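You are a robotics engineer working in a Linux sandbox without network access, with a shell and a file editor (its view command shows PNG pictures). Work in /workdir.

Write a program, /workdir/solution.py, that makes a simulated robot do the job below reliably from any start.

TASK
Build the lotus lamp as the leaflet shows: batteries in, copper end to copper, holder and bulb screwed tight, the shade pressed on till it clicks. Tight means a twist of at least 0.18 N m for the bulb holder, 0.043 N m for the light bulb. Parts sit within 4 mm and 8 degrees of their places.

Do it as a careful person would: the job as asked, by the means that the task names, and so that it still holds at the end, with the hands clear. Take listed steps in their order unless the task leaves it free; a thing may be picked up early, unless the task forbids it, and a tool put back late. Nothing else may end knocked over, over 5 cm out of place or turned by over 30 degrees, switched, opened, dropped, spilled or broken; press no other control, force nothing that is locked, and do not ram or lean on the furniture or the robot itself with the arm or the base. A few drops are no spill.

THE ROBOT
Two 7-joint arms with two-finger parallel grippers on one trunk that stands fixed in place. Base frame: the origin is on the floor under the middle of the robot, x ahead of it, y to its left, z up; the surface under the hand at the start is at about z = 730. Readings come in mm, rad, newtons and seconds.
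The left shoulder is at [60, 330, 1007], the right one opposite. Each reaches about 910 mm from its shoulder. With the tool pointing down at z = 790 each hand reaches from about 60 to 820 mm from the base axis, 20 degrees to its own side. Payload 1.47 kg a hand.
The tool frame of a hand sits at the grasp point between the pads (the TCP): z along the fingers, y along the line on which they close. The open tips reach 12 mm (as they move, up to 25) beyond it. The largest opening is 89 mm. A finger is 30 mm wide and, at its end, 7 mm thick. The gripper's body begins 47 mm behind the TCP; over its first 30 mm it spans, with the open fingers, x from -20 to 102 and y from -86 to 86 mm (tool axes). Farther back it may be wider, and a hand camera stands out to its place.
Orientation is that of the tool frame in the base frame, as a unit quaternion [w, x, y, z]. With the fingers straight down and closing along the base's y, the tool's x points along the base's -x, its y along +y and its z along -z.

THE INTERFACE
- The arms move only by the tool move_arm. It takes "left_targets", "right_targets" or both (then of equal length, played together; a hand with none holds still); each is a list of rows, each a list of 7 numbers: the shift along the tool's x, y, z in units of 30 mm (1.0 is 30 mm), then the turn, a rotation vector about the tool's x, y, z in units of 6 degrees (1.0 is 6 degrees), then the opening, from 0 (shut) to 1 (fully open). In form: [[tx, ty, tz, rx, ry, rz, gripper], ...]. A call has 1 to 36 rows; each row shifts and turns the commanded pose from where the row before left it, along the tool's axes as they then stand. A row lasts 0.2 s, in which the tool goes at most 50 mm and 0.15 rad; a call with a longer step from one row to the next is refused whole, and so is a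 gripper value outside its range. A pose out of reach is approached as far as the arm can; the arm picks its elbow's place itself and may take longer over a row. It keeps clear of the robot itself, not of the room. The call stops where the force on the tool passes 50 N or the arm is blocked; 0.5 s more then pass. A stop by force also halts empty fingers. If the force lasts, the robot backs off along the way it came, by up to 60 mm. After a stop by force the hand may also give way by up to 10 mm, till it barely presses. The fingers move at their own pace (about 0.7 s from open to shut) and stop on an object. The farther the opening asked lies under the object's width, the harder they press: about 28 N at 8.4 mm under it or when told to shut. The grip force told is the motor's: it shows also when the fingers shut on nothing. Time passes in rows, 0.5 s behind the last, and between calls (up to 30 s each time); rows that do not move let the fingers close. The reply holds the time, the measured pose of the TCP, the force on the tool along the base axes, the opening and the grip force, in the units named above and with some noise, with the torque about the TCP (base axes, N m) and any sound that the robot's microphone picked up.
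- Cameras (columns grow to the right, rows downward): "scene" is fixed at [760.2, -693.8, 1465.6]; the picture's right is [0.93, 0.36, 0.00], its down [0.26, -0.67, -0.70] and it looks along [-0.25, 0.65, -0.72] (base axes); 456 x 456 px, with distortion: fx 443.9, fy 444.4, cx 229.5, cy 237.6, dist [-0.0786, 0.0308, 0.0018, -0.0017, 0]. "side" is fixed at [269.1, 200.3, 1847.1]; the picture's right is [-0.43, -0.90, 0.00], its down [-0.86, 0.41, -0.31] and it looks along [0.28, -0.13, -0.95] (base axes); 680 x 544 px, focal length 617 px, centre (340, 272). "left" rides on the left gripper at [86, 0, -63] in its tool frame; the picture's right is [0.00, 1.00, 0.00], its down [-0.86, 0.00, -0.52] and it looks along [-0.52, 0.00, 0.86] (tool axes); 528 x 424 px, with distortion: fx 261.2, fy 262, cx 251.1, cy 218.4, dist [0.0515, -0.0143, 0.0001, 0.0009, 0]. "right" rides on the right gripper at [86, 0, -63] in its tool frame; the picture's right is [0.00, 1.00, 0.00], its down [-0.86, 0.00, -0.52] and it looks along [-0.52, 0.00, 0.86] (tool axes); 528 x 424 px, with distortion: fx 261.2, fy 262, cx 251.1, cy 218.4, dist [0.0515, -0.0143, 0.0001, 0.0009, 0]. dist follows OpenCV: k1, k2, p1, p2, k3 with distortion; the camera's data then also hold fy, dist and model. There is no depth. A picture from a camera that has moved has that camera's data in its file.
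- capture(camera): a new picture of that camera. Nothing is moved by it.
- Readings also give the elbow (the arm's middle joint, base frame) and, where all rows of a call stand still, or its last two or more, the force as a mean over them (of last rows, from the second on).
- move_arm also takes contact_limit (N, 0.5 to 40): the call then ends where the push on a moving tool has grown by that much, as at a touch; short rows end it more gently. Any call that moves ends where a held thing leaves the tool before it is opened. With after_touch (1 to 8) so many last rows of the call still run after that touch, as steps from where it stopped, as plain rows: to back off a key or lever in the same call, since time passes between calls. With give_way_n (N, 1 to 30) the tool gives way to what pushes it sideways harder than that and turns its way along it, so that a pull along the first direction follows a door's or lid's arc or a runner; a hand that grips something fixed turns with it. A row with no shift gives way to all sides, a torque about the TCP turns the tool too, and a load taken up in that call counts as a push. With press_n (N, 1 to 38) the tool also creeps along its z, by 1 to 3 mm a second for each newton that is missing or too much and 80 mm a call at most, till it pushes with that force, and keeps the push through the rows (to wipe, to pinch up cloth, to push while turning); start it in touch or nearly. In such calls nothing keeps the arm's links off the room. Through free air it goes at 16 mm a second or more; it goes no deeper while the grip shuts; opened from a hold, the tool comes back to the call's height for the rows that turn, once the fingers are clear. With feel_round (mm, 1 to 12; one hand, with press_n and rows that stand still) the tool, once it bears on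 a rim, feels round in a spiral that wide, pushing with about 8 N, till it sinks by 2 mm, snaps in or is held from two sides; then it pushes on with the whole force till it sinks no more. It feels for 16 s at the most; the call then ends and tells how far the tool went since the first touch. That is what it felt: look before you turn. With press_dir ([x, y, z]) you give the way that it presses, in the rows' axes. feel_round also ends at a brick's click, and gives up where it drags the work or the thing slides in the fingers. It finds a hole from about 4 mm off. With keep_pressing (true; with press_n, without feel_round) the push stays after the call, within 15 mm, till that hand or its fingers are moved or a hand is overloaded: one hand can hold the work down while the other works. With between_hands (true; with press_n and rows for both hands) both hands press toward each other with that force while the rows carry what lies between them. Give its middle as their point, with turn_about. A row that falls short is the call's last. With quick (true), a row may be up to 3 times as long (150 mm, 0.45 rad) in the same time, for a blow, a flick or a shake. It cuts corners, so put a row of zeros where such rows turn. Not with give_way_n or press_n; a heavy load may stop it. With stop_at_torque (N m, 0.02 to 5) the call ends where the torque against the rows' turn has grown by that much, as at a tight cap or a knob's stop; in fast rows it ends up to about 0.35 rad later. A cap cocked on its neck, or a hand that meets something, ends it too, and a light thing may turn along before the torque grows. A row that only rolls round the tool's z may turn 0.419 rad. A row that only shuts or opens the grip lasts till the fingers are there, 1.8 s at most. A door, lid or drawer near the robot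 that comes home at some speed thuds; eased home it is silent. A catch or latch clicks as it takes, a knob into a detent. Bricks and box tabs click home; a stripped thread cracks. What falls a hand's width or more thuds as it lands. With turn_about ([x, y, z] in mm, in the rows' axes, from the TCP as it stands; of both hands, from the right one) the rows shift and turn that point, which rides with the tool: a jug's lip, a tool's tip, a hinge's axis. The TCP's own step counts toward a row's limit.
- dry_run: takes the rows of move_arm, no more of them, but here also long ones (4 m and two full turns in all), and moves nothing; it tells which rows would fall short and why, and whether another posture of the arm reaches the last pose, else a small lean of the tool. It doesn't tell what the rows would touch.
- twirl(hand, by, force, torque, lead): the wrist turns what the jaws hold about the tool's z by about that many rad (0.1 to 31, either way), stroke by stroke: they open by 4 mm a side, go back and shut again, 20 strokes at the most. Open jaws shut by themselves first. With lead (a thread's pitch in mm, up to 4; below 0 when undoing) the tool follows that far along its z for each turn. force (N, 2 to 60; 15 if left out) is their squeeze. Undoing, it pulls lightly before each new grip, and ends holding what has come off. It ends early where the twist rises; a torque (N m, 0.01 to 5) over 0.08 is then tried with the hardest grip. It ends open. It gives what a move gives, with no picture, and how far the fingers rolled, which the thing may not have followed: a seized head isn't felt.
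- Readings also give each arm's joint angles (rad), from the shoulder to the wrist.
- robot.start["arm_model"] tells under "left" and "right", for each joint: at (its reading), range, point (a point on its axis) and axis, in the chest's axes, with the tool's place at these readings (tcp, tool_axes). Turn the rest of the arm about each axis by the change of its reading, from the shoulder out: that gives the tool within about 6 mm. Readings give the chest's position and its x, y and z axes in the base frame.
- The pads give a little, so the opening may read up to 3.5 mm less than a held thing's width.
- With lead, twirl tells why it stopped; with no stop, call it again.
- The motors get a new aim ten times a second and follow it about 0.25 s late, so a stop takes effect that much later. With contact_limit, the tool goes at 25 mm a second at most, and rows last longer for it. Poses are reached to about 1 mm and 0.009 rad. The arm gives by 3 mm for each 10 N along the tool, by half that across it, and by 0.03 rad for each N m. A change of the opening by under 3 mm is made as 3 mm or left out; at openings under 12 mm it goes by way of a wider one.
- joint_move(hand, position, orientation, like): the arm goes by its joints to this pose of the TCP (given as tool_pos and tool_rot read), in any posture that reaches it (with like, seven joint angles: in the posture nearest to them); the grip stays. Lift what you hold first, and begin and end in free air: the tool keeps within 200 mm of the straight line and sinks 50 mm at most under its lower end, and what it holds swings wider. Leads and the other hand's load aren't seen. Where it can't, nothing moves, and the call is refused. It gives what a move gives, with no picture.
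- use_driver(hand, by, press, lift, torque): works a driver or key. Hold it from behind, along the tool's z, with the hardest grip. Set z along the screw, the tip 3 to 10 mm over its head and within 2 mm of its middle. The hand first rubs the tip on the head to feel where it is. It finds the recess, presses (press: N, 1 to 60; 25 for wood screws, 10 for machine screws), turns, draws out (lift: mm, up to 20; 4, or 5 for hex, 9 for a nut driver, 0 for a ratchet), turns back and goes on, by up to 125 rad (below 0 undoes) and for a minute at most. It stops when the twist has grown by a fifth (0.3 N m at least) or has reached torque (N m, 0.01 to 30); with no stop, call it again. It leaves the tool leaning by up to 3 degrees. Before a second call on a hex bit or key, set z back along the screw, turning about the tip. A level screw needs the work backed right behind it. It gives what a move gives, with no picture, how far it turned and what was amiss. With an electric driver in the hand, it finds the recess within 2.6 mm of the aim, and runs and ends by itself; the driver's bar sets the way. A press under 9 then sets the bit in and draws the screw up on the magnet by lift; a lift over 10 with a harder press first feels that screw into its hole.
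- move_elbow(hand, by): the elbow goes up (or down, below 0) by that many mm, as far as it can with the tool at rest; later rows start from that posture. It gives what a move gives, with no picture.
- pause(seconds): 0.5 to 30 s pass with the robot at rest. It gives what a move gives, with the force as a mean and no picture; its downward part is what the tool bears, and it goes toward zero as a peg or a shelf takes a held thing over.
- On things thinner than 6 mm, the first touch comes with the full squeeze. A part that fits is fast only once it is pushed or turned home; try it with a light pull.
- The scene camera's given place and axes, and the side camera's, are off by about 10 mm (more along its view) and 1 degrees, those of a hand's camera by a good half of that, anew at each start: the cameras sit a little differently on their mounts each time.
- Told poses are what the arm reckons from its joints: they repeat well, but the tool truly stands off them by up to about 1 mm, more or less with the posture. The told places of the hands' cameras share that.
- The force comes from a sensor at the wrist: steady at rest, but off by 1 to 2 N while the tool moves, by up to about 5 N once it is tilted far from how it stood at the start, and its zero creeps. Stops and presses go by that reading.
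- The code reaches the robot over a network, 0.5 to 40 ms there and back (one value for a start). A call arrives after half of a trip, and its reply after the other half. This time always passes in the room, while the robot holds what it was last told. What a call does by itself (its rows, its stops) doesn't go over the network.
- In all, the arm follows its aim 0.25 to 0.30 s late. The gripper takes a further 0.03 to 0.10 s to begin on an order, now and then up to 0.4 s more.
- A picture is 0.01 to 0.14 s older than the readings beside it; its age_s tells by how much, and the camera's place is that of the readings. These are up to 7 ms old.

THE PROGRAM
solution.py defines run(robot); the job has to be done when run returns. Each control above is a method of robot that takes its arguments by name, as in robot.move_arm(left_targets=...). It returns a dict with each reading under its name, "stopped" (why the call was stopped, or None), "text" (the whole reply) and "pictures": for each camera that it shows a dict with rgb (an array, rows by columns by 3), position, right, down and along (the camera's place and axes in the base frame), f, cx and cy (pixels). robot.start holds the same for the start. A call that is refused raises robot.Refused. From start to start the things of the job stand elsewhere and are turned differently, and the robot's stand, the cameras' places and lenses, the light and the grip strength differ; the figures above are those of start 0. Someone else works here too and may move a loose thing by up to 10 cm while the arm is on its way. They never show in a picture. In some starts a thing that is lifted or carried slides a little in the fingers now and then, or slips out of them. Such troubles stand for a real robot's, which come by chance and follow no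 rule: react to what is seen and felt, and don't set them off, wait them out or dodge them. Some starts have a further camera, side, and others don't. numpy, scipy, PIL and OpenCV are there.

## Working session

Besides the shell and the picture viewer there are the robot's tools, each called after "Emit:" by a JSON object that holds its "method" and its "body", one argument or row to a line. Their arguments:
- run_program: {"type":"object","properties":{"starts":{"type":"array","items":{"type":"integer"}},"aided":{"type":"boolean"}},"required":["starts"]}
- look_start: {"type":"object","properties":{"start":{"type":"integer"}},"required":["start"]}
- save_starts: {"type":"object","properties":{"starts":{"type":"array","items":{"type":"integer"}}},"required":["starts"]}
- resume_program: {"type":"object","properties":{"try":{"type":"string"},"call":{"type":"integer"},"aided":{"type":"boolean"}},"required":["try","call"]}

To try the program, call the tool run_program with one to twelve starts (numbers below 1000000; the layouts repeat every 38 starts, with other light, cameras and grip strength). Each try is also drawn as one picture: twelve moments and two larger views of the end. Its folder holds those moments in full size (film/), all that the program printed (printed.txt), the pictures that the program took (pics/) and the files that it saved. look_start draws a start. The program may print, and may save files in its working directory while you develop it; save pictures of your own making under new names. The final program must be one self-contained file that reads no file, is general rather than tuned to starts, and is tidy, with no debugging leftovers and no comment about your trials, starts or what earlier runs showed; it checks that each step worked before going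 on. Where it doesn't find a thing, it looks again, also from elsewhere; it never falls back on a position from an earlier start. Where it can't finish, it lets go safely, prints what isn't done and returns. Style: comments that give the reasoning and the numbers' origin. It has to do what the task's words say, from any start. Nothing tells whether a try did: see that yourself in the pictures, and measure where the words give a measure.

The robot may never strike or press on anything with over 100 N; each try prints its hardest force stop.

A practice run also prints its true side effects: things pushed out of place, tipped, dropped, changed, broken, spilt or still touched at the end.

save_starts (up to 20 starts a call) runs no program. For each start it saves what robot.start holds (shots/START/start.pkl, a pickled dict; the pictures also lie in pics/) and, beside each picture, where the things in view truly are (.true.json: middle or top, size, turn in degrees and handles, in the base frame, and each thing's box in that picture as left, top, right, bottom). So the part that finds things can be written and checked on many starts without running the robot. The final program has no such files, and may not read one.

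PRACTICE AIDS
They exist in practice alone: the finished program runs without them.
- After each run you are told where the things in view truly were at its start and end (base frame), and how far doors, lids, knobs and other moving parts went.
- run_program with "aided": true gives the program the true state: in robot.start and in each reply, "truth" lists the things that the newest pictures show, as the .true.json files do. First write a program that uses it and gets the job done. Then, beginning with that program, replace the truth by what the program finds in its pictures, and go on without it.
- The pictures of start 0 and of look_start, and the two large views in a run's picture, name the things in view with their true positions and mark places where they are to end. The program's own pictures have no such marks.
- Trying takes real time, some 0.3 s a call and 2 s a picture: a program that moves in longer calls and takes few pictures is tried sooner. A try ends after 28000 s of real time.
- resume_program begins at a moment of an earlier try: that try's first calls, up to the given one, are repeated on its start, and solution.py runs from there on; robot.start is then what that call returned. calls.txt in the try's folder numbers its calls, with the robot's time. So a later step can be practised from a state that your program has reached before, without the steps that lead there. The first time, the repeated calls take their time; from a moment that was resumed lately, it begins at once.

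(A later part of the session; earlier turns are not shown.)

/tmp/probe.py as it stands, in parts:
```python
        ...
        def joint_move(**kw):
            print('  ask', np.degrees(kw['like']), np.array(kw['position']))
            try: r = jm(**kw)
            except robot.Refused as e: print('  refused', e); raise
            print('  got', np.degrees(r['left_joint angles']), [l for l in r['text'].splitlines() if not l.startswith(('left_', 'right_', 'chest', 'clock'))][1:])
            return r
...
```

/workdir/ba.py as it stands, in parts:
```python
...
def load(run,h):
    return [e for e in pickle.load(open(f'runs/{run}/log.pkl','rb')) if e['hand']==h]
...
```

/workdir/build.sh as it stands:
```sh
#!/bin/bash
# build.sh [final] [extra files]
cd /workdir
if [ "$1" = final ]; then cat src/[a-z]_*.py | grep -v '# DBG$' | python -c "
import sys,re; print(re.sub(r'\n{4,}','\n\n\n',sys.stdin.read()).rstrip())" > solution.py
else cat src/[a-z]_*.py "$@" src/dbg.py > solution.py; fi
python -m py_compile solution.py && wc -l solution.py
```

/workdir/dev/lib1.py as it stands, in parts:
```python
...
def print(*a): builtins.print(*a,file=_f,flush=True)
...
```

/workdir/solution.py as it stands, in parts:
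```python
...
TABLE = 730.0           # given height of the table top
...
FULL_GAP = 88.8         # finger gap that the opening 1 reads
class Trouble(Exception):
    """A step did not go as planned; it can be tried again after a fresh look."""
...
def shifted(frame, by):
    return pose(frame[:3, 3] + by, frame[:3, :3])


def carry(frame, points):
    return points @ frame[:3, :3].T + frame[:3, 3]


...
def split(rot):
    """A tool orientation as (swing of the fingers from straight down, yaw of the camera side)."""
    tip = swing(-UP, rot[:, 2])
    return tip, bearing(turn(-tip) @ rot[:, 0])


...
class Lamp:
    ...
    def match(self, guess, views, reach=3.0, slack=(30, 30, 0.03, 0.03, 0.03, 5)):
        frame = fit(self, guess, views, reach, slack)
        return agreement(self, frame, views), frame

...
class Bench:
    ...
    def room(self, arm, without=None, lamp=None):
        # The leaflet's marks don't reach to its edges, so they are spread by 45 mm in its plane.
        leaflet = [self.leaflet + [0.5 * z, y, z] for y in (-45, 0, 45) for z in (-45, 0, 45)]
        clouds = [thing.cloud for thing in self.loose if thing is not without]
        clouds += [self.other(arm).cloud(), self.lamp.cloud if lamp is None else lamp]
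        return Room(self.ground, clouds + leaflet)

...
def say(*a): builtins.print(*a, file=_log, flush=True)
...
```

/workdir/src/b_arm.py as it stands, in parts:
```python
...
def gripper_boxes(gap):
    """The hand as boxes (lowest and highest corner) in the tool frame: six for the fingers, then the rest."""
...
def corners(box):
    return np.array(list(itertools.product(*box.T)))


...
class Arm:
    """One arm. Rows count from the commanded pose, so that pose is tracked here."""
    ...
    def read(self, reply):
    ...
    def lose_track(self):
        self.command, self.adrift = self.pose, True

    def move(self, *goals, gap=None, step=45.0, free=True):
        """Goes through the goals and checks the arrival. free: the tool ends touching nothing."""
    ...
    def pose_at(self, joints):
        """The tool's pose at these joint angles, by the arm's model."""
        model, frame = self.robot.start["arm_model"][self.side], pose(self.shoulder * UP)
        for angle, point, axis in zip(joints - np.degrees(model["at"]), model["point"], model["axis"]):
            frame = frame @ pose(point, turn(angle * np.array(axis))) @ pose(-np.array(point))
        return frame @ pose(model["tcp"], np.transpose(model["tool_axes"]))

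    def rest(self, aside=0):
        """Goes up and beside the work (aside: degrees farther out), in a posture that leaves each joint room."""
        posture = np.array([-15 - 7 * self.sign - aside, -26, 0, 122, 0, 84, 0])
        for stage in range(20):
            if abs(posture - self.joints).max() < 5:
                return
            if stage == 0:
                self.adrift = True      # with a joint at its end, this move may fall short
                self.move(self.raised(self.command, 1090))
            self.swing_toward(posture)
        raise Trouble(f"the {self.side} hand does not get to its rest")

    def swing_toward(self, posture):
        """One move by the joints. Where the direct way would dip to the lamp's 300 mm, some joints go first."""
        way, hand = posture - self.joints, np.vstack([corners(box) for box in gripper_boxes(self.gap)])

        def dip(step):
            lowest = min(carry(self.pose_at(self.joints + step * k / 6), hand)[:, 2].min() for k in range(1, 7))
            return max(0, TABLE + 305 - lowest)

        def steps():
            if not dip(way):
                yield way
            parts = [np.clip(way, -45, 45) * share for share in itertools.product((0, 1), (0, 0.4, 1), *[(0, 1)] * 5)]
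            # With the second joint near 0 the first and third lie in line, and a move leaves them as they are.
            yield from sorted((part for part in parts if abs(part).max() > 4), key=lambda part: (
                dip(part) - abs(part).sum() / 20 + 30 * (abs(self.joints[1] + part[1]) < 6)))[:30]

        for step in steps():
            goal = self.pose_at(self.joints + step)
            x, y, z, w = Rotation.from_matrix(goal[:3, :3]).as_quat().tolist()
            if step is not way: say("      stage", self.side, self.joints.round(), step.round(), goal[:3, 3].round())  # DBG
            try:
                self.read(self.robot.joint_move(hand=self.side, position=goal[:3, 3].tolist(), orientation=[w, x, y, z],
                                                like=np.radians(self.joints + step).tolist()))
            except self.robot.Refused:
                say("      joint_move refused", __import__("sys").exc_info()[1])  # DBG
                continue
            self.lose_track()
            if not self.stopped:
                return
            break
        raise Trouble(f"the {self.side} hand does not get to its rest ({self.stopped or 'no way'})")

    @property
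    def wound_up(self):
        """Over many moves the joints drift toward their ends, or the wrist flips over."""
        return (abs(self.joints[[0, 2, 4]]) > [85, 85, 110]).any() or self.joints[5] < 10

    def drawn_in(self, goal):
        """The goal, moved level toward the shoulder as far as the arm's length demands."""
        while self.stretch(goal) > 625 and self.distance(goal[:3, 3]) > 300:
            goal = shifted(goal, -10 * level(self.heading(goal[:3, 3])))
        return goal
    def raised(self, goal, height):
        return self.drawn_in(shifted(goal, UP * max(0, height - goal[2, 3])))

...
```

Emit:
{"method": "run_program", "body": {
  "starts": [228,239,231,234,240,241,242,243,244,245,246,247]
}}

```text
start 228: the program ran to its end; ended at 1285 s after 1202 calls; force stops 0; side effects: none; picture: runs/050_start228/film.png
truly, at the start (base frame, mm): lamp foot middle [555.0, 79.0, 844.0], turned 114.0 degrees; battery middle [384.0, -119.0, 743.0], turned -78.0 degrees; battery middle [397.0, -182.0, 743.0], turned -78.0 degrees; foot cover middle [619.0, -357.0, 756.0], turned 93.0 degrees; stem sleeve middle [601.0, -263.0, 744.0], turned 143.0 degrees; leaf pair middle [657.0, -90.0, 743.0], turned 23.0 degrees; stem sleeve middle [452.0, -219.0, 744.0], turned -13.0 degrees; leaf pair middle [667.0, -179.0, 743.0], turned -168.0 degrees; stem sleeve middle [606.0, -17.0, 738.0], turned -177.0 degrees; calyx middle [466.0, 348.0, 743.0], turned 173.0 degrees; large petal tier middle [658.0, 482.0, 752.0], turned -62.0 degrees; spacer middle [508.0, 541.0, 740.0], turned 50.0 degrees; medium petal tier middle [593.0, 257.0, 757.0], turned 151.0 degrees; spacer middle [377.0, 260.0, 740.0], turned -16.0 degrees; small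 petal tier middle [368.0, 474.0, 758.0], turned -39.0 degrees; stamen crown middle [460.0, 267.0, 741.0], turned -97.0 degrees
truly, at the end (base frame, mm): lamp foot middle [435.0, 79.0, 844.0], turned 141.0 degrees; battery middle [416.0, 95.0, 751.0], turned 141.0 degrees; battery middle [454.0, 62.0, 751.0], turned -39.0 degrees; foot cover middle [435.0, 78.0, 764.0], turned 173.0 degrees; stem sleeve middle [435.0, 79.0, 848.0], turned -140.0 degrees; leaf pair middle [434.0, 78.0, 807.0], turned 18.0 degrees; stem sleeve middle [434.0, 78.0, 820.0], turned 97.0 degrees; leaf pair middle [435.0, 79.0, 835.0], turned -69.0 degrees; stem sleeve middle [434.0, 78.0, 792.0], turned 147.0 degrees; calyx middle [434.0, 82.0, 863.0], turned 103.0 degrees; large petal tier middle [435.0, 78.0, 885.0], turned -158.0 degrees; spacer middle [435.0, 78.0, 915.0], turned -69.0 degrees; medium petal tier middle [435.0, 78.0, 915.0], turned 49.0 degrees; spacer middle [434.0, 78.0, 890.0], turned -99.0 degrees; small petal tier middle [435.0, 79.0, 942.0], turned -164.0 degrees; stamen crown middle [435.0, 79.0, 941.0], turned -178.0 degrees
At the bulb holder at 216 mm: the right hand does not get to its rest (no way).
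At the bulb holder at 216 mm: the right hand does not get to its rest (no way).
At the bulb holder at 216 mm: the right hand does not get to its rest (no way).
At the bulb holder at 216 mm: the right hand does not get to its rest (no way).
At the bulb holder at 216 mm: the right hand does not get to its rest (no way).
At the bulb holder at 216 mm: the right hand does not get to its rest (no way).
At the bulb holder at 216 mm: the right hand does not get to its rest (no way).
The lamp is built.

start 239: the program ran to its end; ended at 1360 s after 791 calls; force stops 0; side effects: none; picture: runs/050_start239/film.png
truly, at the start (base frame, mm): lamp foot middle [573.0, -28.0, 844.0], turned 87.0 degrees; battery middle [490.0, -169.0, 743.0], turned -90.0 degrees; battery middle [490.0, -234.0, 743.0], turned -90.0 degrees; foot cover middle [690.0, -395.0, 756.0], turned -90.0 degrees; stem sleeve middle [602.0, -375.0, 744.0], turned 130.0 degrees; leaf pair middle [725.0, -220.0, 743.0], turned -90.0 degrees; stem sleeve middle [679.0, -221.0, 744.0], turned -135.0 degrees; leaf pair middle [592.0, -302.0, 743.0], turned 178.0 degrees; stem sleeve middle [772.0, -379.0, 738.0], turned -146.0 degrees; calyx middle [621.0, 436.0, 743.0], turned 29.0 degrees; large petal tier middle [773.0, 375.0, 752.0], turned -178.0 degrees; spacer middle [641.0, 306.0, 740.0], turned 130.0 degrees; medium petal tier middle [737.0, 148.0, 757.0], turned 22.0 degrees; spacer middle [432.0, 166.0, 734.0], turned -109.0 degrees; small petal tier middle [500.0, 422.0, 758.0], turned -109.0 degrees; stamen crown middle [579.0, 164.0, 741.0], turned -25.0 degrees
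truly, at the end (base frame, mm): lamp foot middle [484.0, 65.0, 844.0], turned 146.0 degrees; battery middle [464.0, 79.0, 751.0], turned 146.0 degrees; battery middle [505.0, 51.0, 751.0], turned -34.0 degrees; foot cover middle [484.0, 64.0, 764.0], turned -34.0 degrees; stem sleeve middle [484.0, 65.0, 820.0], turned -145.0 degrees; leaf pair middle [483.0, 65.0, 807.0], turned -154.0 degrees; stem sleeve middle [483.0, 65.0, 792.0], turned -113.0 degrees; leaf pair middle [484.0, 65.0, 835.0], turned -65.0 degrees; stem sleeve middle [484.0, 65.0, 848.0], turned -71.0 degrees; calyx middle [483.0, 62.0, 863.0], turned -102.0 degrees; large petal tier middle [484.0, 65.0, 885.0], turned 90.0 degrees; spacer middle [484.0, 65.0, 915.0], turned 47.0 degrees; medium petal tier middle [484.0, 65.0, 915.0], turned -61.0 degrees; spacer middle [484.0, 64.0, 890.0], turned 154.0 degrees; small petal tier middle [484.0, 65.0, 942.0], turned 153.0 degrees; stamen crown middle [484.0, 65.0, 941.0], turned -108.0 degrees
At the stem sleeve at 54 mm: the right hand did not arrive (stopped in row 18 (right hand): the held thing left the tool; the commanded pose is now the measured one).
The lamp is built.

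start 231: the program ran to its end; ended at 1280 s after 760 calls; force stops 0; side effects: none; picture: runs/050_start231/film.png
truly, at the start (base frame, mm): lamp foot middle [568.0, 64.0, 844.0], turned 83.0 degrees; battery middle [443.0, -132.0, 743.0], turned -89.0 degrees; battery middle [445.0, -197.0, 743.0], turned -89.0 degrees; foot cover middle [638.0, -420.0, 756.0], turned 71.0 degrees; stem sleeve middle [656.0, -322.0, 744.0], turned -68.0 degrees; leaf pair middle [679.0, -177.0, 743.0], turned -89.0 degrees; stem sleeve middle [526.0, -105.0, 744.0], turned 0.0 degrees; leaf pair middle [604.0, -179.0, 743.0], turned -89.0 degrees; stem sleeve middle [410.0, -356.0, 744.0], turned 111.0 degrees; calyx middle [422.0, 299.0, 743.0], turned -2.0 degrees; large petal tier middle [688.0, 464.0, 752.0], turned 66.0 degrees; spacer middle [548.0, 457.0, 740.0], turned 36.0 degrees; medium petal tier middle [733.0, 273.0, 753.0], turned -83.0 degrees; spacer middle [495.0, 208.0, 740.0], turned 149.0 degrees; small petal tier middle [413.0, 442.0, 758.0], turned 143.0 degrees; stamen crown middle [414.0, 214.0, 741.0], turned -162.0 degrees
truly, at the end (base frame, mm): lamp foot middle [435.0, 35.0, 844.0], turned 146.0 degrees; battery middle [415.0, 50.0, 751.0], turned 146.0 degrees; battery middle [455.0, 21.0, 751.0], turned -34.0 degrees; foot cover middle [434.0, 35.0, 764.0], turned 147.0 degrees; stem sleeve middle [435.0, 35.0, 848.0], turned 22.0 degrees; leaf pair middle [435.0, 35.0, 835.0], turned -65.0 degrees; stem sleeve middle [434.0, 35.0, 792.0], turned 66.0 degrees; leaf pair middle [435.0, 35.0, 807.0], turned 25.0 degrees; stem sleeve middle [434.0, 35.0, 820.0], turned -113.0 degrees; calyx middle [433.0, 32.0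, 863.0], turned -105.0 degrees; large petal tier middle [434.0, 35.0, 885.0], turned -35.0 degrees; spacer middle [434.0, 35.0, 915.0], turned -73.0 degrees; medium petal tier middle [434.0, 35.0, 915.0], turned 175.0 degrees; spacer middle [434.0, 36.0, 890.0], turned 67.0 degrees; small petal tier middle [434.0, 35.0, 942.0], turned 28.0 degrees; stamen crown middle [434.0, 35.0, 941.0], turned 120.0 degrees
At the first battery: the lamp has been moved.
The lamp is built.

start 234: the program ran to its end; ended at 1422 s after 780 calls; force stops 0; side effects: none; picture: runs/050_start234/film.png
truly, at the start (base frame, mm): lamp foot middle [635.0, 94.0, 844.0], turned -89.0 degrees; battery middle [490.0, -69.0, 743.0], turned -90.0 degrees; battery middle [490.0, -134.0, 743.0], turned -90.0 degrees; foot cover middle [771.0, -292.0, 755.0], turned 126.0 degrees; stem sleeve middle [488.0, -10.0, 738.0], turned 14.0 degrees; leaf pair middle [770.0, -29.0, 740.0], turned 114.0 degrees; stem sleeve middle [426.0, -303.0, 738.0], turned 106.0 degrees; leaf pair middle [651.0, -62.0, 743.0], turned 81.0 degrees; stem sleeve middle [635.0, -262.0, 744.0], turned 27.0 degrees; calyx middle [553.0, 394.0, 743.0], turned -86.0 degrees; large petal tier middle [702.0, 494.0, 752.0], turned 119.0 degrees; spacer middle [488.0, 414.0, 740.0], turned 101.0 degrees; medium petal tier middle [761.0, 303.0, 757.0], turned -75.0 degrees; spacer middle [548.0, 222.0, 734.0], turned 115.0 degrees; small petal tier middle [532.0, 493.0, 758.0], turned 169.0 degrees; stamen crown middle [461.0, 258.0, 741.0], turned -159.0 degrees
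truly, at the end (base frame, mm): lamp foot middle [519.0, 110.0, 844.0], turned -24.0 degrees; battery middle [497.0, 120.0, 751.0], turned 156.0 degrees; battery middle [542.0, 99.0, 751.0], turned -24.0 degrees; foot cover middle [519.0, 110.0, 764.0], turned 152.0 degrees; stem sleeve middle [519.0, 110.0, 792.0], turned -114.0 degrees; leaf pair middle [519.0, 110.0, 835.0], turned 124.0 degrees; stem sleeve middle [519.0, 110.0, 848.0], turned -143.0 degrees; leaf pair middle [519.0, 110.0, 807.0], turned 35.0 degrees; stem sleeve middle [519.0, 110.0, 820.0], turned -128.0 degrees; calyx middle [516.0, 109.0, 863.0], turned -170.0 degrees; large petal tier middle [518.0, 110.0, 885.0], turned 38.0 degrees; spacer middle [519.0, 110.0, 915.0], turned -4.0 degrees; medium petal tier middle [519.0, 110.0, 915.0], turned -171.0 degrees; spacer middle [519.0, 110.0, 890.0], turned -49.0 degrees; small petal tier middle [519.0, 110.0, 942.0], turned 35.0 degrees; stamen crown middle [519.0, 110.0, 941.0], turned 124.0 degrees
At the first battery: the left hand did not arrive (stopped in row 17 (left hand): the held thing left the tool; the commanded pose is now the measured one).
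The lamp is built.

start 240: the program ran to its end; ended at 1700 s after 1019 calls; force stops 0; side effects: none; picture: runs/050_start240/film.png
truly, at the start (base frame, mm): lamp foot middle [585.0, 196.0, 844.0], turned -130.0 degrees; battery middle [440.0, 31.0, 743.0], turned -90.0 degrees; battery middle [440.0, -34.0, 743.0], turned -90.0 degrees; foot cover middle [608.0, -248.0, 756.0], turned -9.0 degrees; stem sleeve middle [376.0, 67.0, 738.0], turned -92.0 degrees; leaf pair middle [721.0, -55.0, 741.0], turned 50.0 degrees; stem sleeve middle [490.0, -104.0, 744.0], turned -11.0 degrees; leaf pair middle [600.0, -20.0, 743.0], turned -90.0 degrees; stem sleeve middle [647.0, 51.0, 744.0], turned 148.0 degrees; calyx middle [501.0, 462.0, 743.0], turned -80.0 degrees; large petal tier middle [611.0, 636.0, 752.0], turned -169.0 degrees; spacer middle [467.0, 543.0, 740.0], turned 94.0 degrees; medium petal tier middle [650.0, 426.0, 757.0], turned -80.0 degrees; spacer middle [540.0, 338.0, 740.0], turned -134.0 degrees; small petal tier middle [426.0, 618.0, 758.0], turned 108.0 degrees; stamen crown middle [413.0, 362.0, 741.0], turned 50.0 degrees
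truly, at the end (base frame, mm): lamp foot middle [430.0, 136.0, 844.0], turned 153.0 degrees; battery middle [452.0, 124.0, 751.0], turned -27.0 degrees; battery middle [408.0, 148.0, 751.0], turned 154.0 degrees; foot cover middle [431.0, 136.0, 764.0], turned -177.0 degrees; stem sleeve middle [430.0, 137.0, 792.0], turned 123.0 degrees; leaf pair middle [430.0, 136.0, 835.0], turned 121.0 degrees; stem sleeve middle [430.0, 137.0, 848.0], turned 54.0 degrees; leaf pair middle [430.0, 137.0, 807.0], turned 33.0 degrees; stem sleeve middle [430.0, 137.0, 820.0], turned 29.0 degrees; calyx middle [427.0, 138.0, 863.0], turned 152.0 degrees; large petal tier middle [430.0, 137.0, 885.0], turned 90.0 degrees; spacer middle [430.0, 137.0, 915.0], turned 8.0 degrees; medium petal tier middle [430.0, 137.0, 915.0], turned -176.0 degrees; spacer middle [430.0, 137.0, 890.0], turned 139.0 degrees; small petal tier middle [430.0, 137.0, 942.0], turned -27.0 degrees; stamen crown middle [430.0, 137.0, 941.0], turned -48.0 degrees
At the second battery: the battery does not lie right in its cradle.
At the leaf pair at 70 mm: the leaf pair has moved.
At the bulb holder at 216 mm: the fingers met something beside the bulb holder.
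The lamp is built.

start 241: the program ran to its end; ended at 1377 s after 802 calls; force stops 0; side effects: none; picture: runs/050_start241/film.png
truly, at the start (base frame, mm): lamp foot middle [617.0, 90.0, 844.0], turned -144.0 degrees; battery middle [494.0, -78.0, 743.0], turned -88.0 degrees; battery middle [496.0, -143.0, 743.0], turned -88.0 degrees; foot cover middle [761.0, -337.0, 754.0], turned 125.0 degrees; stem sleeve middle [552.0, -221.0, 744.0], turned 44.0 degrees; leaf pair middle [771.0, -74.0, 741.0], turned 106.0 degrees; stem sleeve middle [546.0, -384.0, 738.0], turned 174.0 degrees; leaf pair middle [655.0, -124.0, 743.0], turned -88.0 degrees; stem sleeve middle [427.0, -217.0, 738.0], turned -139.0 degrees; calyx middle [552.0, 349.0, 743.0], turned -87.0 degrees; large petal tier middle [666.0, 515.0, 752.0], turned 69.0 degrees; spacer middle [714.0, 387.0, 740.0], turned 2.0 degrees; medium petal tier middle [726.0, 293.0, 757.0], turned 1.0 degrees; spacer middle [632.0, 266.0, 740.0], turned 142.0 degrees; small petal tier middle [502.0, 480.0, 758.0], turned -87.0 degrees; stamen crown middle [580.0, 261.0, 741.0], turned 0.0 degrees
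truly, at the end (base frame, mm): lamp foot middle [484.0, 98.0, 844.0], turned 149.0 degrees; battery middle [506.0, 86.0, 751.0], turned -31.0 degrees; battery middle [463.0, 112.0, 751.0], turned 149.0 degrees; foot cover middle [484.0, 98.0, 764.0], turned 157.0 degrees; stem sleeve middle [484.0, 99.0, 820.0], turned 132.0 degrees; leaf pair middle [484.0, 99.0, 835.0], turned 120.0 degrees; stem sleeve middle [484.0, 99.0, 848.0], turned -16.0 degrees; leaf pair middle [484.0, 99.0, 807.0], turned -150.0 degrees; stem sleeve middle [485.0, 99.0, 792.0], turned -90.0 degrees; calyx middle [481.0, 100.0, 863.0], turned 149.0 degrees; large petal tier middle [485.0, 99.0, 885.0], turned -30.0 degrees; spacer middle [485.0, 98.0, 915.0], turned -99.0 degrees; medium petal tier middle [485.0, 98.0, 915.0], turned -63.0 degrees; spacer middle [485.0, 98.0, 890.0], turned 72.0 degrees; small petal tier middle [485.0, 98.0, 942.0], turned 151.0 degrees; stamen crown middle [484.0, 98.0, 941.0], turned -31.0 degrees
At the spacer at 181 mm: the fingers did not close on the spacer.
The lamp is built.

start 242: the program ran to its end; ended at 1411 s after 785 calls; force stops 0; side effects: none; picture: runs/050_start242/film.png
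truly, at the start (base frame, mm): lamp foot middle [707.0, 79.0, 844.0], turned -79.0 degrees; battery middle [490.0, -69.0, 743.0], turned -90.0 degrees; battery middle [490.0, -134.0, 743.0], turned -90.0 degrees; foot cover middle [756.0, -323.0, 755.0], turned -26.0 degrees; stem sleeve middle [743.0, -192.0, 744.0], turned -168.0 degrees; leaf pair middle [769.0, -123.0, 742.0], turned 8.0 degrees; stem sleeve middle [515.0, -439.0, 738.0], turned -57.0 degrees; leaf pair middle [650.0, -120.0, 743.0], turned -90.0 degrees; stem sleeve middle [462.0, -277.0, 744.0], turned -152.0 degrees; calyx middle [549.0, 327.0, 743.0], turned -104.0 degrees; large petal tier middle [683.0, 457.0, 752.0], turned -91.0 degrees; spacer middle [480.0, 407.0, 740.0], turned -12.0 degrees; medium petal tier middle [758.0, 264.0, 757.0], turned -150.0 degrees; spacer middle [620.0, 320.0, 740.0], turned 131.0 degrees; small petal tier middle [547.0, 543.0, 758.0], turned 68.0 degrees; stamen crown middle [462.0, 270.0, 741.0], turned 124.0 degrees
truly, at the end (base frame, mm): lamp foot middle [485.0, 142.0, 844.0], turned -23.0 degrees; battery middle [461.0, 153.0, 751.0], turned 157.0 degrees; battery middle [508.0, 132.0, 751.0], turned -23.0 degrees; foot cover middle [485.0, 143.0, 764.0], turned 10.0 degrees; stem sleeve middle [485.0, 143.0, 820.0], turned -142.0 degrees; leaf pair middle [485.0, 143.0, 835.0], turned 128.0 degrees; stem sleeve middle [485.0, 143.0, 848.0], turned 48.0 degrees; leaf pair middle [485.0, 143.0, 807.0], turned -142.0 degrees; stem sleeve middle [485.0, 143.0, 792.0], turned -7.0 degrees; calyx middle [481.0, 142.0, 863.0], turned -166.0 degrees; large petal tier middle [484.0, 143.0, 885.0], turned 158.0 degrees; spacer middle [485.0, 142.0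, 915.0], turned -120.0 degrees; medium petal tier middle [485.0, 143.0, 915.0], turned 128.0 degrees; spacer middle [484.0, 143.0, 890.0], turned 37.0 degrees; small petal tier middle [485.0, 143.0, 942.0], turned -22.0 degrees; stamen crown middle [485.0, 142.0, 941.0], turned -37.0 degrees
At the large petal tier at 140 mm: the large petal tier has moved.
The lamp is built.

start 243: the program ran to its end; ended at 1262 s after 707 calls; force stops 0; side effects: none; picture: runs/050_start243/film.png
truly, at the start (base frame, mm): lamp foot middle [568.0, 52.0, 844.0], turned -169.0 degrees; battery middle [442.0, -129.0, 743.0], turned -88.0 degrees; battery middle [445.0, -194.0, 743.0], turned -88.0 degrees; foot cover middle [674.0, -390.0, 756.0], turned -54.0 degrees; stem sleeve middle [432.0, -305.0, 744.0], turned 77.0 degrees; leaf pair middle [707.0, -183.0, 743.0], turned 108.0 degrees; stem sleeve middle [559.0, -403.0, 744.0], turned -61.0 degrees; leaf pair middle [604.0, -173.0, 743.0], turned -88.0 degrees; stem sleeve middle [381.0, -303.0, 738.0], turned -113.0 degrees; calyx middle [513.0, 334.0, 743.0], turned -85.0 degrees; large petal tier middle [652.0, 479.0, 752.0], turned 121.0 degrees; spacer middle [533.0, 421.0, 740.0], turned 123.0 degrees; medium petal tier middle [710.0, 267.0, 757.0], turned -105.0 degrees; spacer middle [397.0, 345.0, 734.0], turned 11.0 degrees; small petal tier middle [459.0, 464.0, 758.0], turned -85.0 degrees; stamen crown middle [464.0, 188.0, 739.0], turned -28.0 degrees
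truly, at the end (base frame, mm): lamp foot middle [494.0, 21.0, 844.0], turned 150.0 degrees; battery middle [515.0, 7.0, 751.0], turned -30.0 degrees; battery middle [472.0, 34.0, 751.0], turned 150.0 degrees; foot cover middle [494.0, 21.0, 764.0], turned 175.0 degrees; stem sleeve middle [493.0, 21.0, 792.0], turned 164.0 degrees; leaf pair middle [494.0, 20.0, 835.0], turned -63.0 degrees; stem sleeve middle [494.0, 20.0, 848.0], turned 14.0 degrees; leaf pair middle [494.0, 21.0, 807.0], turned 30.0 degrees; stem sleeve middle [494.0, 20.0, 820.0], turned -63.0 degrees; calyx middle [491.0, 18.0, 863.0], turned -139.0 degrees; large petal tier middle [494.0, 20.0, 885.0], turned 30.0 degrees; spacer middle [493.0, 20.0, 915.0], turned 23.0 degrees; medium petal tier middle [494.0, 20.0, 915.0], turned 178.0 degrees; spacer middle [494.0, 20.0, 890.0], turned -76.0 degrees; small petal tier middle [494.0, 20.0, 942.0], turned 146.0 degrees; stamen crown middle [494.0, 20.0, 941.0], turned 160.0 degrees
The lamp is built.

start 244: the program ran to its end; ended at 1340 s after 743 calls; force stops 0; side effects: none; picture: runs/050_start244/film.png
truly, at the start (base frame, mm): lamp foot middle [606.0, 1.0, 844.0], turned -63.0 degrees; battery middle [397.0, -166.0, 743.0], turned -89.0 degrees; battery middle [398.0, -231.0, 743.0], turned -89.0 degrees; foot cover middle [631.0, -459.0, 755.0], turned 149.0 degrees; stem sleeve middle [456.0, -113.0, 738.0], turned -7.0 degrees; leaf pair middle [664.0, -245.0, 743.0], turned 132.0 degrees; stem sleeve middle [327.0, -225.0, 738.0], turned 106.0 degrees; leaf pair middle [558.0, -213.0, 743.0], turned -89.0 degrees; stem sleeve middle [525.0, -435.0, 744.0], turned 26.0 degrees; calyx middle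 [444.0, 267.0, 743.0], turned -92.0 degrees; large petal tier middle [650.0, 343.0, 752.0], turned -26.0 degrees; spacer middle [482.0, 445.0, 740.0], turned -26.0 degrees; medium petal tier middle [679.0, 169.0, 751.0], turned 4.0 degrees; spacer middle [515.0, 185.0, 740.0], turned 40.0 degrees; small petal tier middle [416.0, 377.0, 758.0], turned -8.0 degrees; stamen crown middle [385.0, 190.0, 741.0], turned 168.0 degrees
truly, at the end (base frame, mm): lamp foot middle [460.0, 41.0, 844.0], turned -32.0 degrees; battery middle [439.0, 55.0, 751.0], turned 148.0 degrees; battery middle [481.0, 27.0, 751.0], turned -32.0 degrees; foot cover middle [460.0, 41.0, 764.0], turned -136.0 degrees; stem sleeve middle [459.0, 41.0, 792.0], turned 118.0 degrees; leaf pair middle [459.0, 41.0, 835.0], turned -63.0 degrees; stem sleeve middle [459.0, 41.0, 820.0], turned -176.0 degrees; leaf pair middle [459.0, 41.0, 807.0], turned 28.0 degrees; stem sleeve middle [459.0, 40.0, 848.0], turned 115.0 degrees; calyx middle [456.0, 40.0, 863.0], turned -177.0 degrees; large petal tier middle [459.0, 40.0, 885.0], turned -94.0 degrees; spacer middle [459.0, 41.0, 915.0], turned -130.0 degrees; medium petal tier middle [459.0, 41.0, 915.0], turned -64.0 degrees; spacer middle [459.0, 41.0, 890.0], turned -25.0 degrees; small petal tier middle [459.0, 41.0, 942.0], turned -97.0 degrees; stamen crown middle [459.0, 41.0, 941.0], turned 86.0 degrees
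The lamp is built.

start 245: the program ran to its end; ended at 1240 s after 724 calls; force stops 0; side effects: none; picture: runs/050_start245/film.png
truly, at the start (base frame, mm): lamp foot middle [559.0, 121.0, 844.0], turned 20.0 degrees; battery middle [390.0, -69.0, 743.0], turned -90.0 degrees; battery middle [390.0, -134.0, 743.0], turned -90.0 degrees; foot cover middle [650.0, -366.0, 754.0], turned -142.0 degrees; stem sleeve middle [463.0, -20.0, 738.0], turned 103.0 degrees; leaf pair middle [675.0, -93.0, 738.0], turned -59.0 degrees; stem sleeve middle [675.0, -229.0, 738.0], turned -151.0 degrees; leaf pair middle [500.0, -290.0, 743.0], turned -92.0 degrees; stem sleeve middle [477.0, -117.0, 744.0], turned -19.0 degrees; calyx middle [466.0, 359.0, 743.0], turned -84.0 degrees; large petal tier middle [581.0, 485.0, 752.0], turned -84.0 degrees; spacer middle [464.0, 434.0, 740.0], turned -29.0 degrees; medium petal tier middle [628.0, 300.0, 757.0], turned -179.0 degrees; spacer middle [417.0, 229.0, 740.0], turned 2.0 degrees; small petal tier middle [402.0, 528.0, 758.0], turned 101.0 degrees; stamen crown middle [393.0, 328.0, 741.0], turned 79.0 degrees
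truly, at the end (base frame, mm): lamp foot middle [431.0, 92.0, 844.0], turned -33.0 degrees; battery middle [451.0, 78.0, 751.0], turned -33.0 degrees; battery middle [411.0, 105.0, 751.0], turned 147.0 degrees; foot cover middle [431.0, 92.0, 764.0], turned -75.0 degrees; stem sleeve middle [432.0, 92.0, 792.0], turned -67.0 degrees; leaf pair middle [431.0, 92.0, 807.0], turned 25.0 degrees; leaf pair middle [431.0, 92.0, 835.0], turned 118.0 degrees; stem sleeve middle [431.0, 92.0, 820.0], turned 86.0 degrees; calyx middle [428.0, 90.0, 863.0], turned -145.0 degrees; large petal tier middle [431.0, 92.0, 885.0], turned 144.0 degrees; spacer middle [431.0, 92.0, 915.0], turned -133.0 degrees; medium petal tier middle [431.0, 93.0, 915.0], turned 115.0 degrees; spacer middle [431.0, 92.0, 890.0], turned -102.0 degrees; small petal tier middle [431.0, 92.0, 942.0], turned -34.0 degrees; stamen crown middle [431.0, 92.0, 941.0], turned -19.0 degrees; bulb holder middle [431.0, 92.0, 962.0], turned 149.0 degrees
The lamp is built.

start 246: the program ran to its end; ended at 1208 s after 706 calls; force stops 0; side effects: none; picture: runs/050_start246/film.png
truly, at the start (base frame, mm): lamp foot middle [580.0, 177.0, 844.0], turned -18.0 degrees; battery middle [395.0, 5.0, 743.0], turned -91.0 degrees; battery middle [395.0, -60.0, 743.0], turned -91.0 degrees; foot cover middle [652.0, -264.0, 754.0], turned 118.0 degrees; stem sleeve middle [327.0, -232.0, 738.0], turned 94.0 degrees; leaf pair middle [673.0, -63.0, 742.0], turned 175.0 degrees; stem sleeve middle [427.0, -249.0, 744.0], turned 78.0 degrees; leaf pair middle [555.0, -48.0, 743.0], turned -91.0 degrees; stem sleeve middle [509.0, -249.0, 744.0], turned -98.0 degrees; calyx middle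 [438.0, 467.0, 743.0], turned -96.0 degrees; large petal tier middle [581.0, 613.0, 752.0], turned -120.0 degrees; spacer middle [529.0, 464.0, 740.0], turned 151.0 degrees; medium petal tier middle [603.0, 341.0, 757.0], turned 163.0 degrees; spacer middle [351.0, 314.0, 734.0], turned 147.0 degrees; small petal tier middle [389.0, 627.0, 758.0], turned -14.0 degrees; stamen crown middle [346.0, 498.0, 741.0], turned -152.0 degrees
truly, at the end (base frame, mm): lamp foot middle [432.0, 107.0, 844.0], turned -31.0 degrees; battery middle [410.0, 121.0, 751.0], turned 149.0 degrees; battery middle [453.0, 94.0, 751.0], turned -31.0 degrees; foot cover middle [432.0, 107.0, 764.0], turned 166.0 degrees; stem sleeve middle [431.0, 107.0, 792.0], turned 153.0 degrees; leaf pair middle [431.0, 107.0, 835.0], turned -61.0 degrees; stem sleeve middle [432.0, 107.0, 820.0], turned -153.0 degrees; leaf pair middle [432.0, 108.0, 807.0], turned 28.0 degrees; calyx middle [428.0, 107.0, 863.0], turned -175.0 degrees; large petal tier middle [431.0, 107.0, 885.0], turned 148.0 degrees; spacer middle [431.0, 107.0, 915.0], turned 65.0 degrees; medium petal tier middle [431.0, 107.0, 915.0], turned 60.0 degrees; spacer middle [431.0, 107.0, 890.0], turned 72.0 degrees; small petal tier middle [432.0, 107.0, 942.0], turned -151.0 degrees; stamen crown middle [432.0, 107.0, 941.0], turned 80.0 degrees; bulb holder middle [432.0, 107.0, 962.0], turned 3.0 degrees
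The lamp is built.

start 247: the program ran to its end; ended at 1300 s after 778 calls; force stops 0; side effects: none; picture: runs/050_start247/film.png
truly, at the start (base frame, mm): lamp foot middle [549.0, 98.0, 844.0], turned 7.0 degrees; battery middle [441.0, -38.0, 743.0], turned -87.0 degrees; battery middle [445.0, -103.0, 743.0], turned -87.0 degrees; foot cover middle [681.0, -304.0, 755.0], turned 169.0 degrees; stem sleeve middle [495.0, -52.0, 744.0], turned 121.0 degrees; leaf pair middle [692.0, -28.0, 743.0], turned -85.0 degrees; stem sleeve middle [503.0, -155.0, 744.0], turned -174.0 degrees; leaf pair middle [604.0, -80.0, 743.0], turned -87.0 degrees; stem sleeve middle [386.0, -92.0, 741.0], turned -142.0 degrees; calyx middle [409.0, 403.0, 743.0], turned 72.0 degrees; large petal tier middle [668.0, 517.0, 752.0], turned -115.0 degrees; spacer middle [498.0, 441.0, 740.0], turned -120.0 degrees; medium petal tier middle [699.0, 280.0, 757.0], turned 136.0 degrees; spacer middle [410.0, 234.0, 740.0], turned 106.0 degrees; small petal tier middle [443.0, 538.0, 758.0], turned -171.0 degrees; stamen crown middle [509.0, 328.0, 741.0], turned -45.0 degrees
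truly, at the end (base frame, mm): lamp foot middle [433.0, 89.0, 844.0], turned -30.0 degrees; battery middle [454.0, 76.0, 751.0], turned -30.0 degrees; battery middle [412.0, 103.0, 751.0], turned 150.0 degrees; foot cover middle [432.0, 90.0, 764.0], turned -142.0 degrees; stem sleeve middle [432.0, 89.0, 792.0], turned -170.0 degrees; leaf pair middle [432.0, 90.0, 835.0], turned -60.0 degrees; stem sleeve middle [432.0, 89.0, 820.0], turned -19.0 degrees; leaf pair middle [432.0, 89.0, 807.0], turned -149.0 degrees; stem sleeve middle [432.0, 90.0, 848.0], turned -15.0 degrees; calyx middle [436.0, 90.0, 863.0], turned 7.0 degrees; large petal tier middle [432.0, 90.0, 885.0], turned 151.0 degrees; spacer middle [432.0, 89.0, 915.0], turned 140.0 degrees; medium petal tier middle [432.0, 89.0, 915.0], turned 59.0 degrees; spacer middle [432.0, 89.0, 890.0], turned 14.0 degrees; small petal tier middle [433.0, 89.0, 942.0], turned 89.0 degrees; stamen crown middle [433.0, 90.0, 941.0], turned -139.0 degrees
At the stem sleeve at 82 mm: the right hand does not get to its rest (stopped (left hand): the arm was blocked (arm near the other arm); the commanded pose is now the measured one).
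The lamp is built.
```

```bash
cd /workdir; grep -h -E "leant|hardest press" runs/050*/log.txt | cut -c1-250 | head; echo ---; grep -n -E "stage|refused|TROUBLE|wound|==" runs/050_start228/log.txt | awk '/stamen crown/{f=1} f' | cut -c1-230 | awk '{k=$0; sub(/^[0-9]+:/,"",k); if (k!=p) print; p=k}' | head -40; echo; grep -n -B14 -A6 "TROUBLE" runs/050_start247/log.txt | cut -c1-250
```

```text
---
304:== the stamen crown at 206 mm at 794 s, call 545, real 1636
318:== the bulb holder at 216 mm at 833 s, call 574, real 1758
319:    wound up right [-102.   30.  131.  123.   -5.   66.  122.]
320:      stage right [-102.   29.  133.  119.   -5.   71.  123.] [ 45.  -0.  -0.   3.   5.  13. -45.] [ 143.   10. 1053.]
321:      stage right [-55.  30. 131. 122.  -1.  84.  79.] [45. -0. -0.  0.  1. -0. -0.] [-127.  -34. 1054.]
322:      joint_move refused it found no way there; nothing moved
323:      stage right [-55.  30. 131. 122.  -1.  84.  79.] [45. -0. -0.  0.  1. -0. -0.] [-126.  -34. 1054.]
324:      joint_move refused it found no way there; nothing moved
325:      stage right [-55.  30. 131. 122.  -1.  84.  79.] [45. -0. -0.  0.  1. -0. -0.] [-127.  -34. 1054.]
326:      joint_move refused it found no way there; nothing moved
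327:      stage right [-55.  30. 131. 122.  -1.  84.  79.] [45. -0. -0.  0.  1. -0. -0.] [-126.  -35. 1054.]
328:      joint_move refused it found no way there; nothing moved
329:      stage right [-55.  30. 131. 122.  -1.  84.  79.] [45. -0. -0.  0.  0. -0. -0.] [-123.  -31. 1052.]
330:      joint_move refused it found no way there; nothing moved
331:      stage right [-55.  30. 131. 122.  -1.  84.  79.] [45. -0. -0.  0.  0. -0. -0.] [-122.  -31. 1052.]
332:      joint_move refused it found no way there; nothing moved
333:      stage right [-55.  30. 131. 122.  -1.  84.  79.] [45. -0. -0.  0.  0. -0. -0.] [-123.  -31. 1052.]
334:      joint_move refused it found no way there; nothing moved
335:      stage right [-55.  30. 131. 122.  -1.  84.  79.] [45. -0. -0.  0.  0. -0. -0.] [-122.  -32. 1051.]
336:      joint_move refused it found no way there; nothing moved
337:      stage right [-55.  30. 131. 122.  -1.  84.  79.] [ 45.  -0.  -0.   0.   1.  -0. -45.] [-127.  -34. 1054.]
338:      joint_move refused it found no way there; nothing moved
339:      stage right [-55.  30. 131. 122.  -1.  84.  79.] [ 45.  -0.  -0.   0.   1.  -0. -45.] [-127.  -34. 1054.]
340:      joint_move refused it found no way there; nothing moved
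341:      stage right [-55.  30. 131. 122.  -1.  84.  79.] [ 45.  -0.  -0.   0.   1.  -0. -45.] [-127.  -34. 1054.]
342:      joint_move refused it found no way there; nothing moved
343:      stage right [-55.  30. 131. 122.  -1.  84.  79.] [ 45.  -0.  -0.   0.   1.  -0. -45.] [-126.  -35. 1054.]
344:      joint_move refused it found no way there; nothing moved
345:      stage right [-55.  30. 131. 122.  -1.  84.  79.] [ 45.  -0.  -0.   0.   0.  -0. -45.] [-123.  -31. 1052.]
346:      joint_move refused it found no way there; nothing moved
347:      stage right [-55.  30. 131. 122.  -1.  84.  79.] [ 45.  -0.  -0.   0.   0.  -0. -45.] [-122.  -31. 1052.]
348:      joint_move refused it found no way there; nothing moved
349:      stage right [-55.  30. 131. 122.  -1.  84.  79.] [ 45.  -0.  -0.   0.   0.  -0. -45.] [-123.  -31. 1052.]
350:      joint_move refused it found no way there; nothing moved
351:      stage right [-55.  30. 131. 122.  -1.  84.  79.] [ 45.  -0.  -0.   0.   0.  -0. -45.] [-122.  -32. 1051.]
352:      joint_move refused it found no way there; nothing moved
353:      stage right [-55.  30. 131. 122.  -1.  84.  79.] [  0.  -0.  -0.   0.   1.  -0. -45.] [ 137.   11. 1054.]
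354:      stage right [-52.  32. 129. 122.  -1.  84.  36.] [44. -0. -0.  0.  1.  0. -0.] [-128.  -35. 1057.]
355:      joint_move refused it found no way there; nothing moved
356:      stage right [-52.  32. 129. 122.  -1.  84.  36.] [44. -0. -0.  0.  1.  0. -0.] [-128.  -35. 1057.]

107-    ACCEPTED
108-    going to 216.0 True 227.6 [0.1 0.3 0.2]
109-    FELT 147.6 [ -2.   -1.6 -80. ]  [ 0.   0.1 -0.3]
110-    going to 69.0 False 69.4 [-0.5 -1.1  1.5]
111-    lamp 0.71 [432.16  90.26 730.  ] -120.6 [-0.36  0.04]
112-    down to 69.4 beside [-1.57 -0.51]
113-    SEAT leaf pair 0.88 [-0.05 -0.06 -0.24] [-0.25 -0.21  0.82]
114-    skew [ 1.35  0.85 -1.16]
115-== the stem sleeve at 82 mm at 394 s, call 241, real 801
116-    wound up right [ -49.   11.  102.  127.  -59.   30. -110.]
117-      stage right [ -53.   22.  115.  118.  -57.   49. -117.] [45. -0. -0.  0.  0.  0. 45.] [  27.  227. 1090.]
118-      joint_move refused it found no way there; nothing moved
119-      stage right [ -53.   22.  115.  118.  -57.   49. -117.] [45. -0. -0.  0. 45.  0. 45.] [ -61.  177. 1067.]
120-    HEARD stops so far: 1 | stopped (left hand): the arm was blocked (arm near the other arm); the commanded pose is now the measured one [-4.4 -0.6  0.5] [ 104.4  161.4 1084.6]
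121:!! TROUBLE the right hand does not get to its rest (stopped (left hand): the arm was blocked (arm near the other arm); the commanded pose is now the measured one) ['put_on:1811', 'bring:1818', 'fetch:1458', 'inspect:1423', 'look_at:1366', 'rest:3
122-== the stem sleeve at 82 mm at 398 s, call 243, real 805
123-      stage right [-23.  30. 114. 112. -12.  62. -75.] [15. -0. -0.  0. 12.  0. 45.] [ -51.  146. 1102.]
124-      stage right [ -7.  30. 113. 112.  -1.  62. -29.] [-1. -0. -0.  0.  1. 22. 29.] [ -36.   57. 1067.]
125-      stage right [ -8.  31. 113. 112.  -0.  84.   0.] [ -0. -18.  -0.   0.   0.   0.  -0.] [ -48.   58. 1019.]
126-      stage right [ -6.  15. 112. 113.  -1.  84.   1.] [ -2. -41. -45.   0.   0.   0.  -1.] [ 268.   11. 1056.]
127-    lamp 0.79 [432.56  90.13 730.  ] -120.7 [ 0.04 -0.09]
```

```bash
cd /workdir && python - <<'E'
s=open('src/b_arm.py').read()
a=s.index('    def rest(self, aside=0):'); b=s.index('    @property\n    def wound_up')
print(s[a:b])
new='''    def rest(self, aside=0):
        """Goes up and beside the work (aside: degrees farther out), in a posture that leaves each joint room."""
        posture = np.array([-15 - 7 * self.sign - aside, -26, 0, 122, 0, 84, 0])
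        refused = False
        for stage in range(20):
            if abs(posture - self.joints).max() < 5:
                return
            if stage == 0 or refused:
                # Where the joints find no way, the hand first goes straight, a third of the way to its place.
                way = (self.pose_at(posture) - self.command)[:3, 3] * refused / 3
                self.adrift = True      # with a joint at its end, this move may fall short
                self.move(self.raised(shifted(self.command, way), 1090))
            refused = not self.turn_joints(self.stage_toward(posture))
        raise Trouble(f"the {self.side} hand does not get to its rest")

    def stage_toward(self, posture):
        """The posture itself or, where the way there would dip to the lamp's 300 mm, a higher one on that way."""
        way, hand = posture - self.joints, np.vstack([corners(box) for box in gripper_boxes(self.gap)])

        def height(joints):
            return carry(self.pose_at(joints), hand)[:, 2].min() - TABLE

        if min(height(self.joints + way * k / 8) for k in range(1, 9)) > 305:
            return posture
        joints = self.joints + way * min(1, 30 / abs(way).max())
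        # With the second joint near 0 the first and third lie in line, and a move would leave them as they are.
        joints[1] = -8 if abs(joints[1]) < 8 else joints[1]
        for _ in range(20):     # shoulder and elbow lift the hand
            if height(joints) < 330:
                joints = max((joints + by * np.eye(7)[k] for k, by in ((1, -2), (3, -2), (3, 2))), key=height)
        say("      stage", self.side, self.joints.round(), joints.round(), self.pose_at(joints)[:3, 3].round())  # DBG
        return joints

    def turn_joints(self, joints):
        """Goes to these joint angles; false if the robot finds no way there."""
        goal = self.pose_at(joints)
        x, y, z, w = Rotation.from_matrix(goal[:3, :3]).as_quat().tolist()
        try:
            self.read(self.robot.joint_move(hand=self.side, position=goal[:3, 3].tolist(), orientation=[w, x, y, z],
                                            like=np.radians(joints).tolist()))
        except self.robot.Refused:
            say("      joint_move refused", __import__("sys").exc_info()[1])  # DBG
            return False
        self.lose_track()
        if self.stopped:
            raise Trouble(f"the {self.side} hand does not get to its rest ({self.stopped})")
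        return True

'''
open('src/b_arm.py','w').write(s[:a]+new+s[b:])
E
./build.sh final; cat > t62.py <<'E'
import sys,pickle,glob,re,numpy as np
exec(open('/workdir/solution.py').read())
np.set_printoptions(precision=0,suppress=True,linewidth=200)
s=pickle.load(open('/workdir/shots/0/start.pkl','rb'))
class R: start=s
seen=[]
for f in sorted(glob.glob('/workdir/runs/0[345]*/log.txt')):
    prev=''
    for l in open(f):
        m=re.match(r'\s+(stage|wound up) (left|right) \[([^\]]*)\]',l) or re.match(r'\s+(NO ROUTE) (left|right) \[[^\]]*\] \[([^\]]*)\]',l)
        if m and not (m.group(1)=='stage' and ('stage' in prev or 'refused' in prev)):
            q=np.array(m.group(3).split(),float)
            if len(q)==7 and not any(sd==m.group(2) and abs(q-p).max()<12 for sd,p in seen): seen.append((m.group(2),q))
        prev=l
seen+= [('left',np.array([-94.,1,133,97,0,83,-54])),('right',np.array([-15.,92,54,120,-66,-80,-47])),('right',np.array([-44.,103,73,111,-7,43,-108]))]
hand=np.vstack([corners(b) for b in gripper_boxes(FULL_GAP)])
for side,q in seen:
    arm=Arm(R,side); arm.joints=q.copy(); posture=np.array([-15 - 7 * arm.sign, -26, 0, 122, 0, 84, 0]); start=arm.pose_at(q)[:3,3]
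    path=[]; n=0
    while abs(posture-arm.joints).max()>5 and n<20:
        j=arm.stage_toward(posture); path+=[carry(arm.pose_at(arm.joints+(j-arm.joints)*k/8),hand) for k in range(1,9)]; arm.joints=j; n+=1
    P=np.vstack(path); first=carry(arm.pose_at(q),hand)
    print(side[0],q,start,'stages',n,'low %.0f (from %.0f) minx %.0f (%.0f) across %.0f (%.0f)'%(P[:,2].min(),first[:,2].min(),P[:,0].min(),first[:,0].min(),(-arm.sign*P[:,1]).max(),(-arm.sign*first[:,1]).max()))
E
python t62.py
```

```text
    def rest(self, aside=0):
        """Goes up and beside the work (aside: degrees farther out), in a posture that leaves each joint room."""
        posture = np.array([-15 - 7 * self.sign - aside, -26, 0, 122, 0, 84, 0])
        for stage in range(20):
            if abs(posture - self.joints).max() < 5:
                return
            if stage == 0:
                self.adrift = True      # with a joint at its end, this move may fall short
                self.move(self.raised(self.command, 1090))
            self.swing_toward(posture)
        raise Trouble(f"the {self.side} hand does not get to its rest")

    def swing_toward(self, posture):
        """One move by the joints. Where the direct way would dip to the lamp's 300 mm, some joints go first."""
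        way, hand = posture - self.joints, np.vstack([corners(box) for box in gripper_boxes(self.gap)])

        def dip(step):
            lowest = min(carry(self.pose_at(self.joints + step * k / 6), hand)[:, 2].min() for k in range(1, 7))
            return max(0, TABLE + 305 - lowest)

        def steps():
            if not dip(way):
                yield way
            parts = [np.clip(way, -45, 45) * share for share in itertools.product((0, 1), (0, 0.4, 1), *[(0, 1)] * 5)]
            # With the second joint near 0 the first and third lie in line, and a move leaves them as they are.
            yield from sorted((part for part in parts if abs(part).max() > 4), key=lambda part: (
                dip(part) - abs(part).sum() / 20 + 30 * (abs(self.joints[1] + part[1]) < 6)))[:30]

        for step in steps():
            goal = self.pose_at(self.joints + step)
            x, y, z, w = Rotation.from_matrix(goal[:3, :3]).as_quat().tolist()
            if step is not way: say("      stage", self.side, self.joints.round(), step.round(), goal[:3, 3].round())  # DBG
            try:
                self.read(self.robot.joint_move(hand=self.side, position=goal[:3, 3].tolist(), orientation=[w, x, y, z],
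                                                like=np.radians(self.joints + step).tolist()))
            except self.robot.Refused:
                say("      joint_move refused", __import__("sys").exc_info()[1])  # DBG
                continue
            self.lose_track()
            if not self.stopped:
                return
            break
        raise Trouble(f"the {self.side} hand does not get to its rest ({self.stopped or 'no way'})")


1989 solution.py
r [-85.  -8. 108. 105.  38.  73. -32.] [ 470.   -1. 1050.] stages 2 low 1017 (from 1014) minx 334 (404) across 38 (47)Traceback (most recent call last):
  File "/workdir/t62.py", line 22, in <module>
    P=np.vstack(path); first=carry(arm.pose_at(q),hand)
    return _nx.concatenate(arrs, 0, dtype=dtype, casting=casting)
           ~~~~~~~~~~~~~~~^^^^^^^^^^^^^^^^^^^^^^^^^^^^^^^^^^^^^^^
ValueError: need at least one array to concatenate
```

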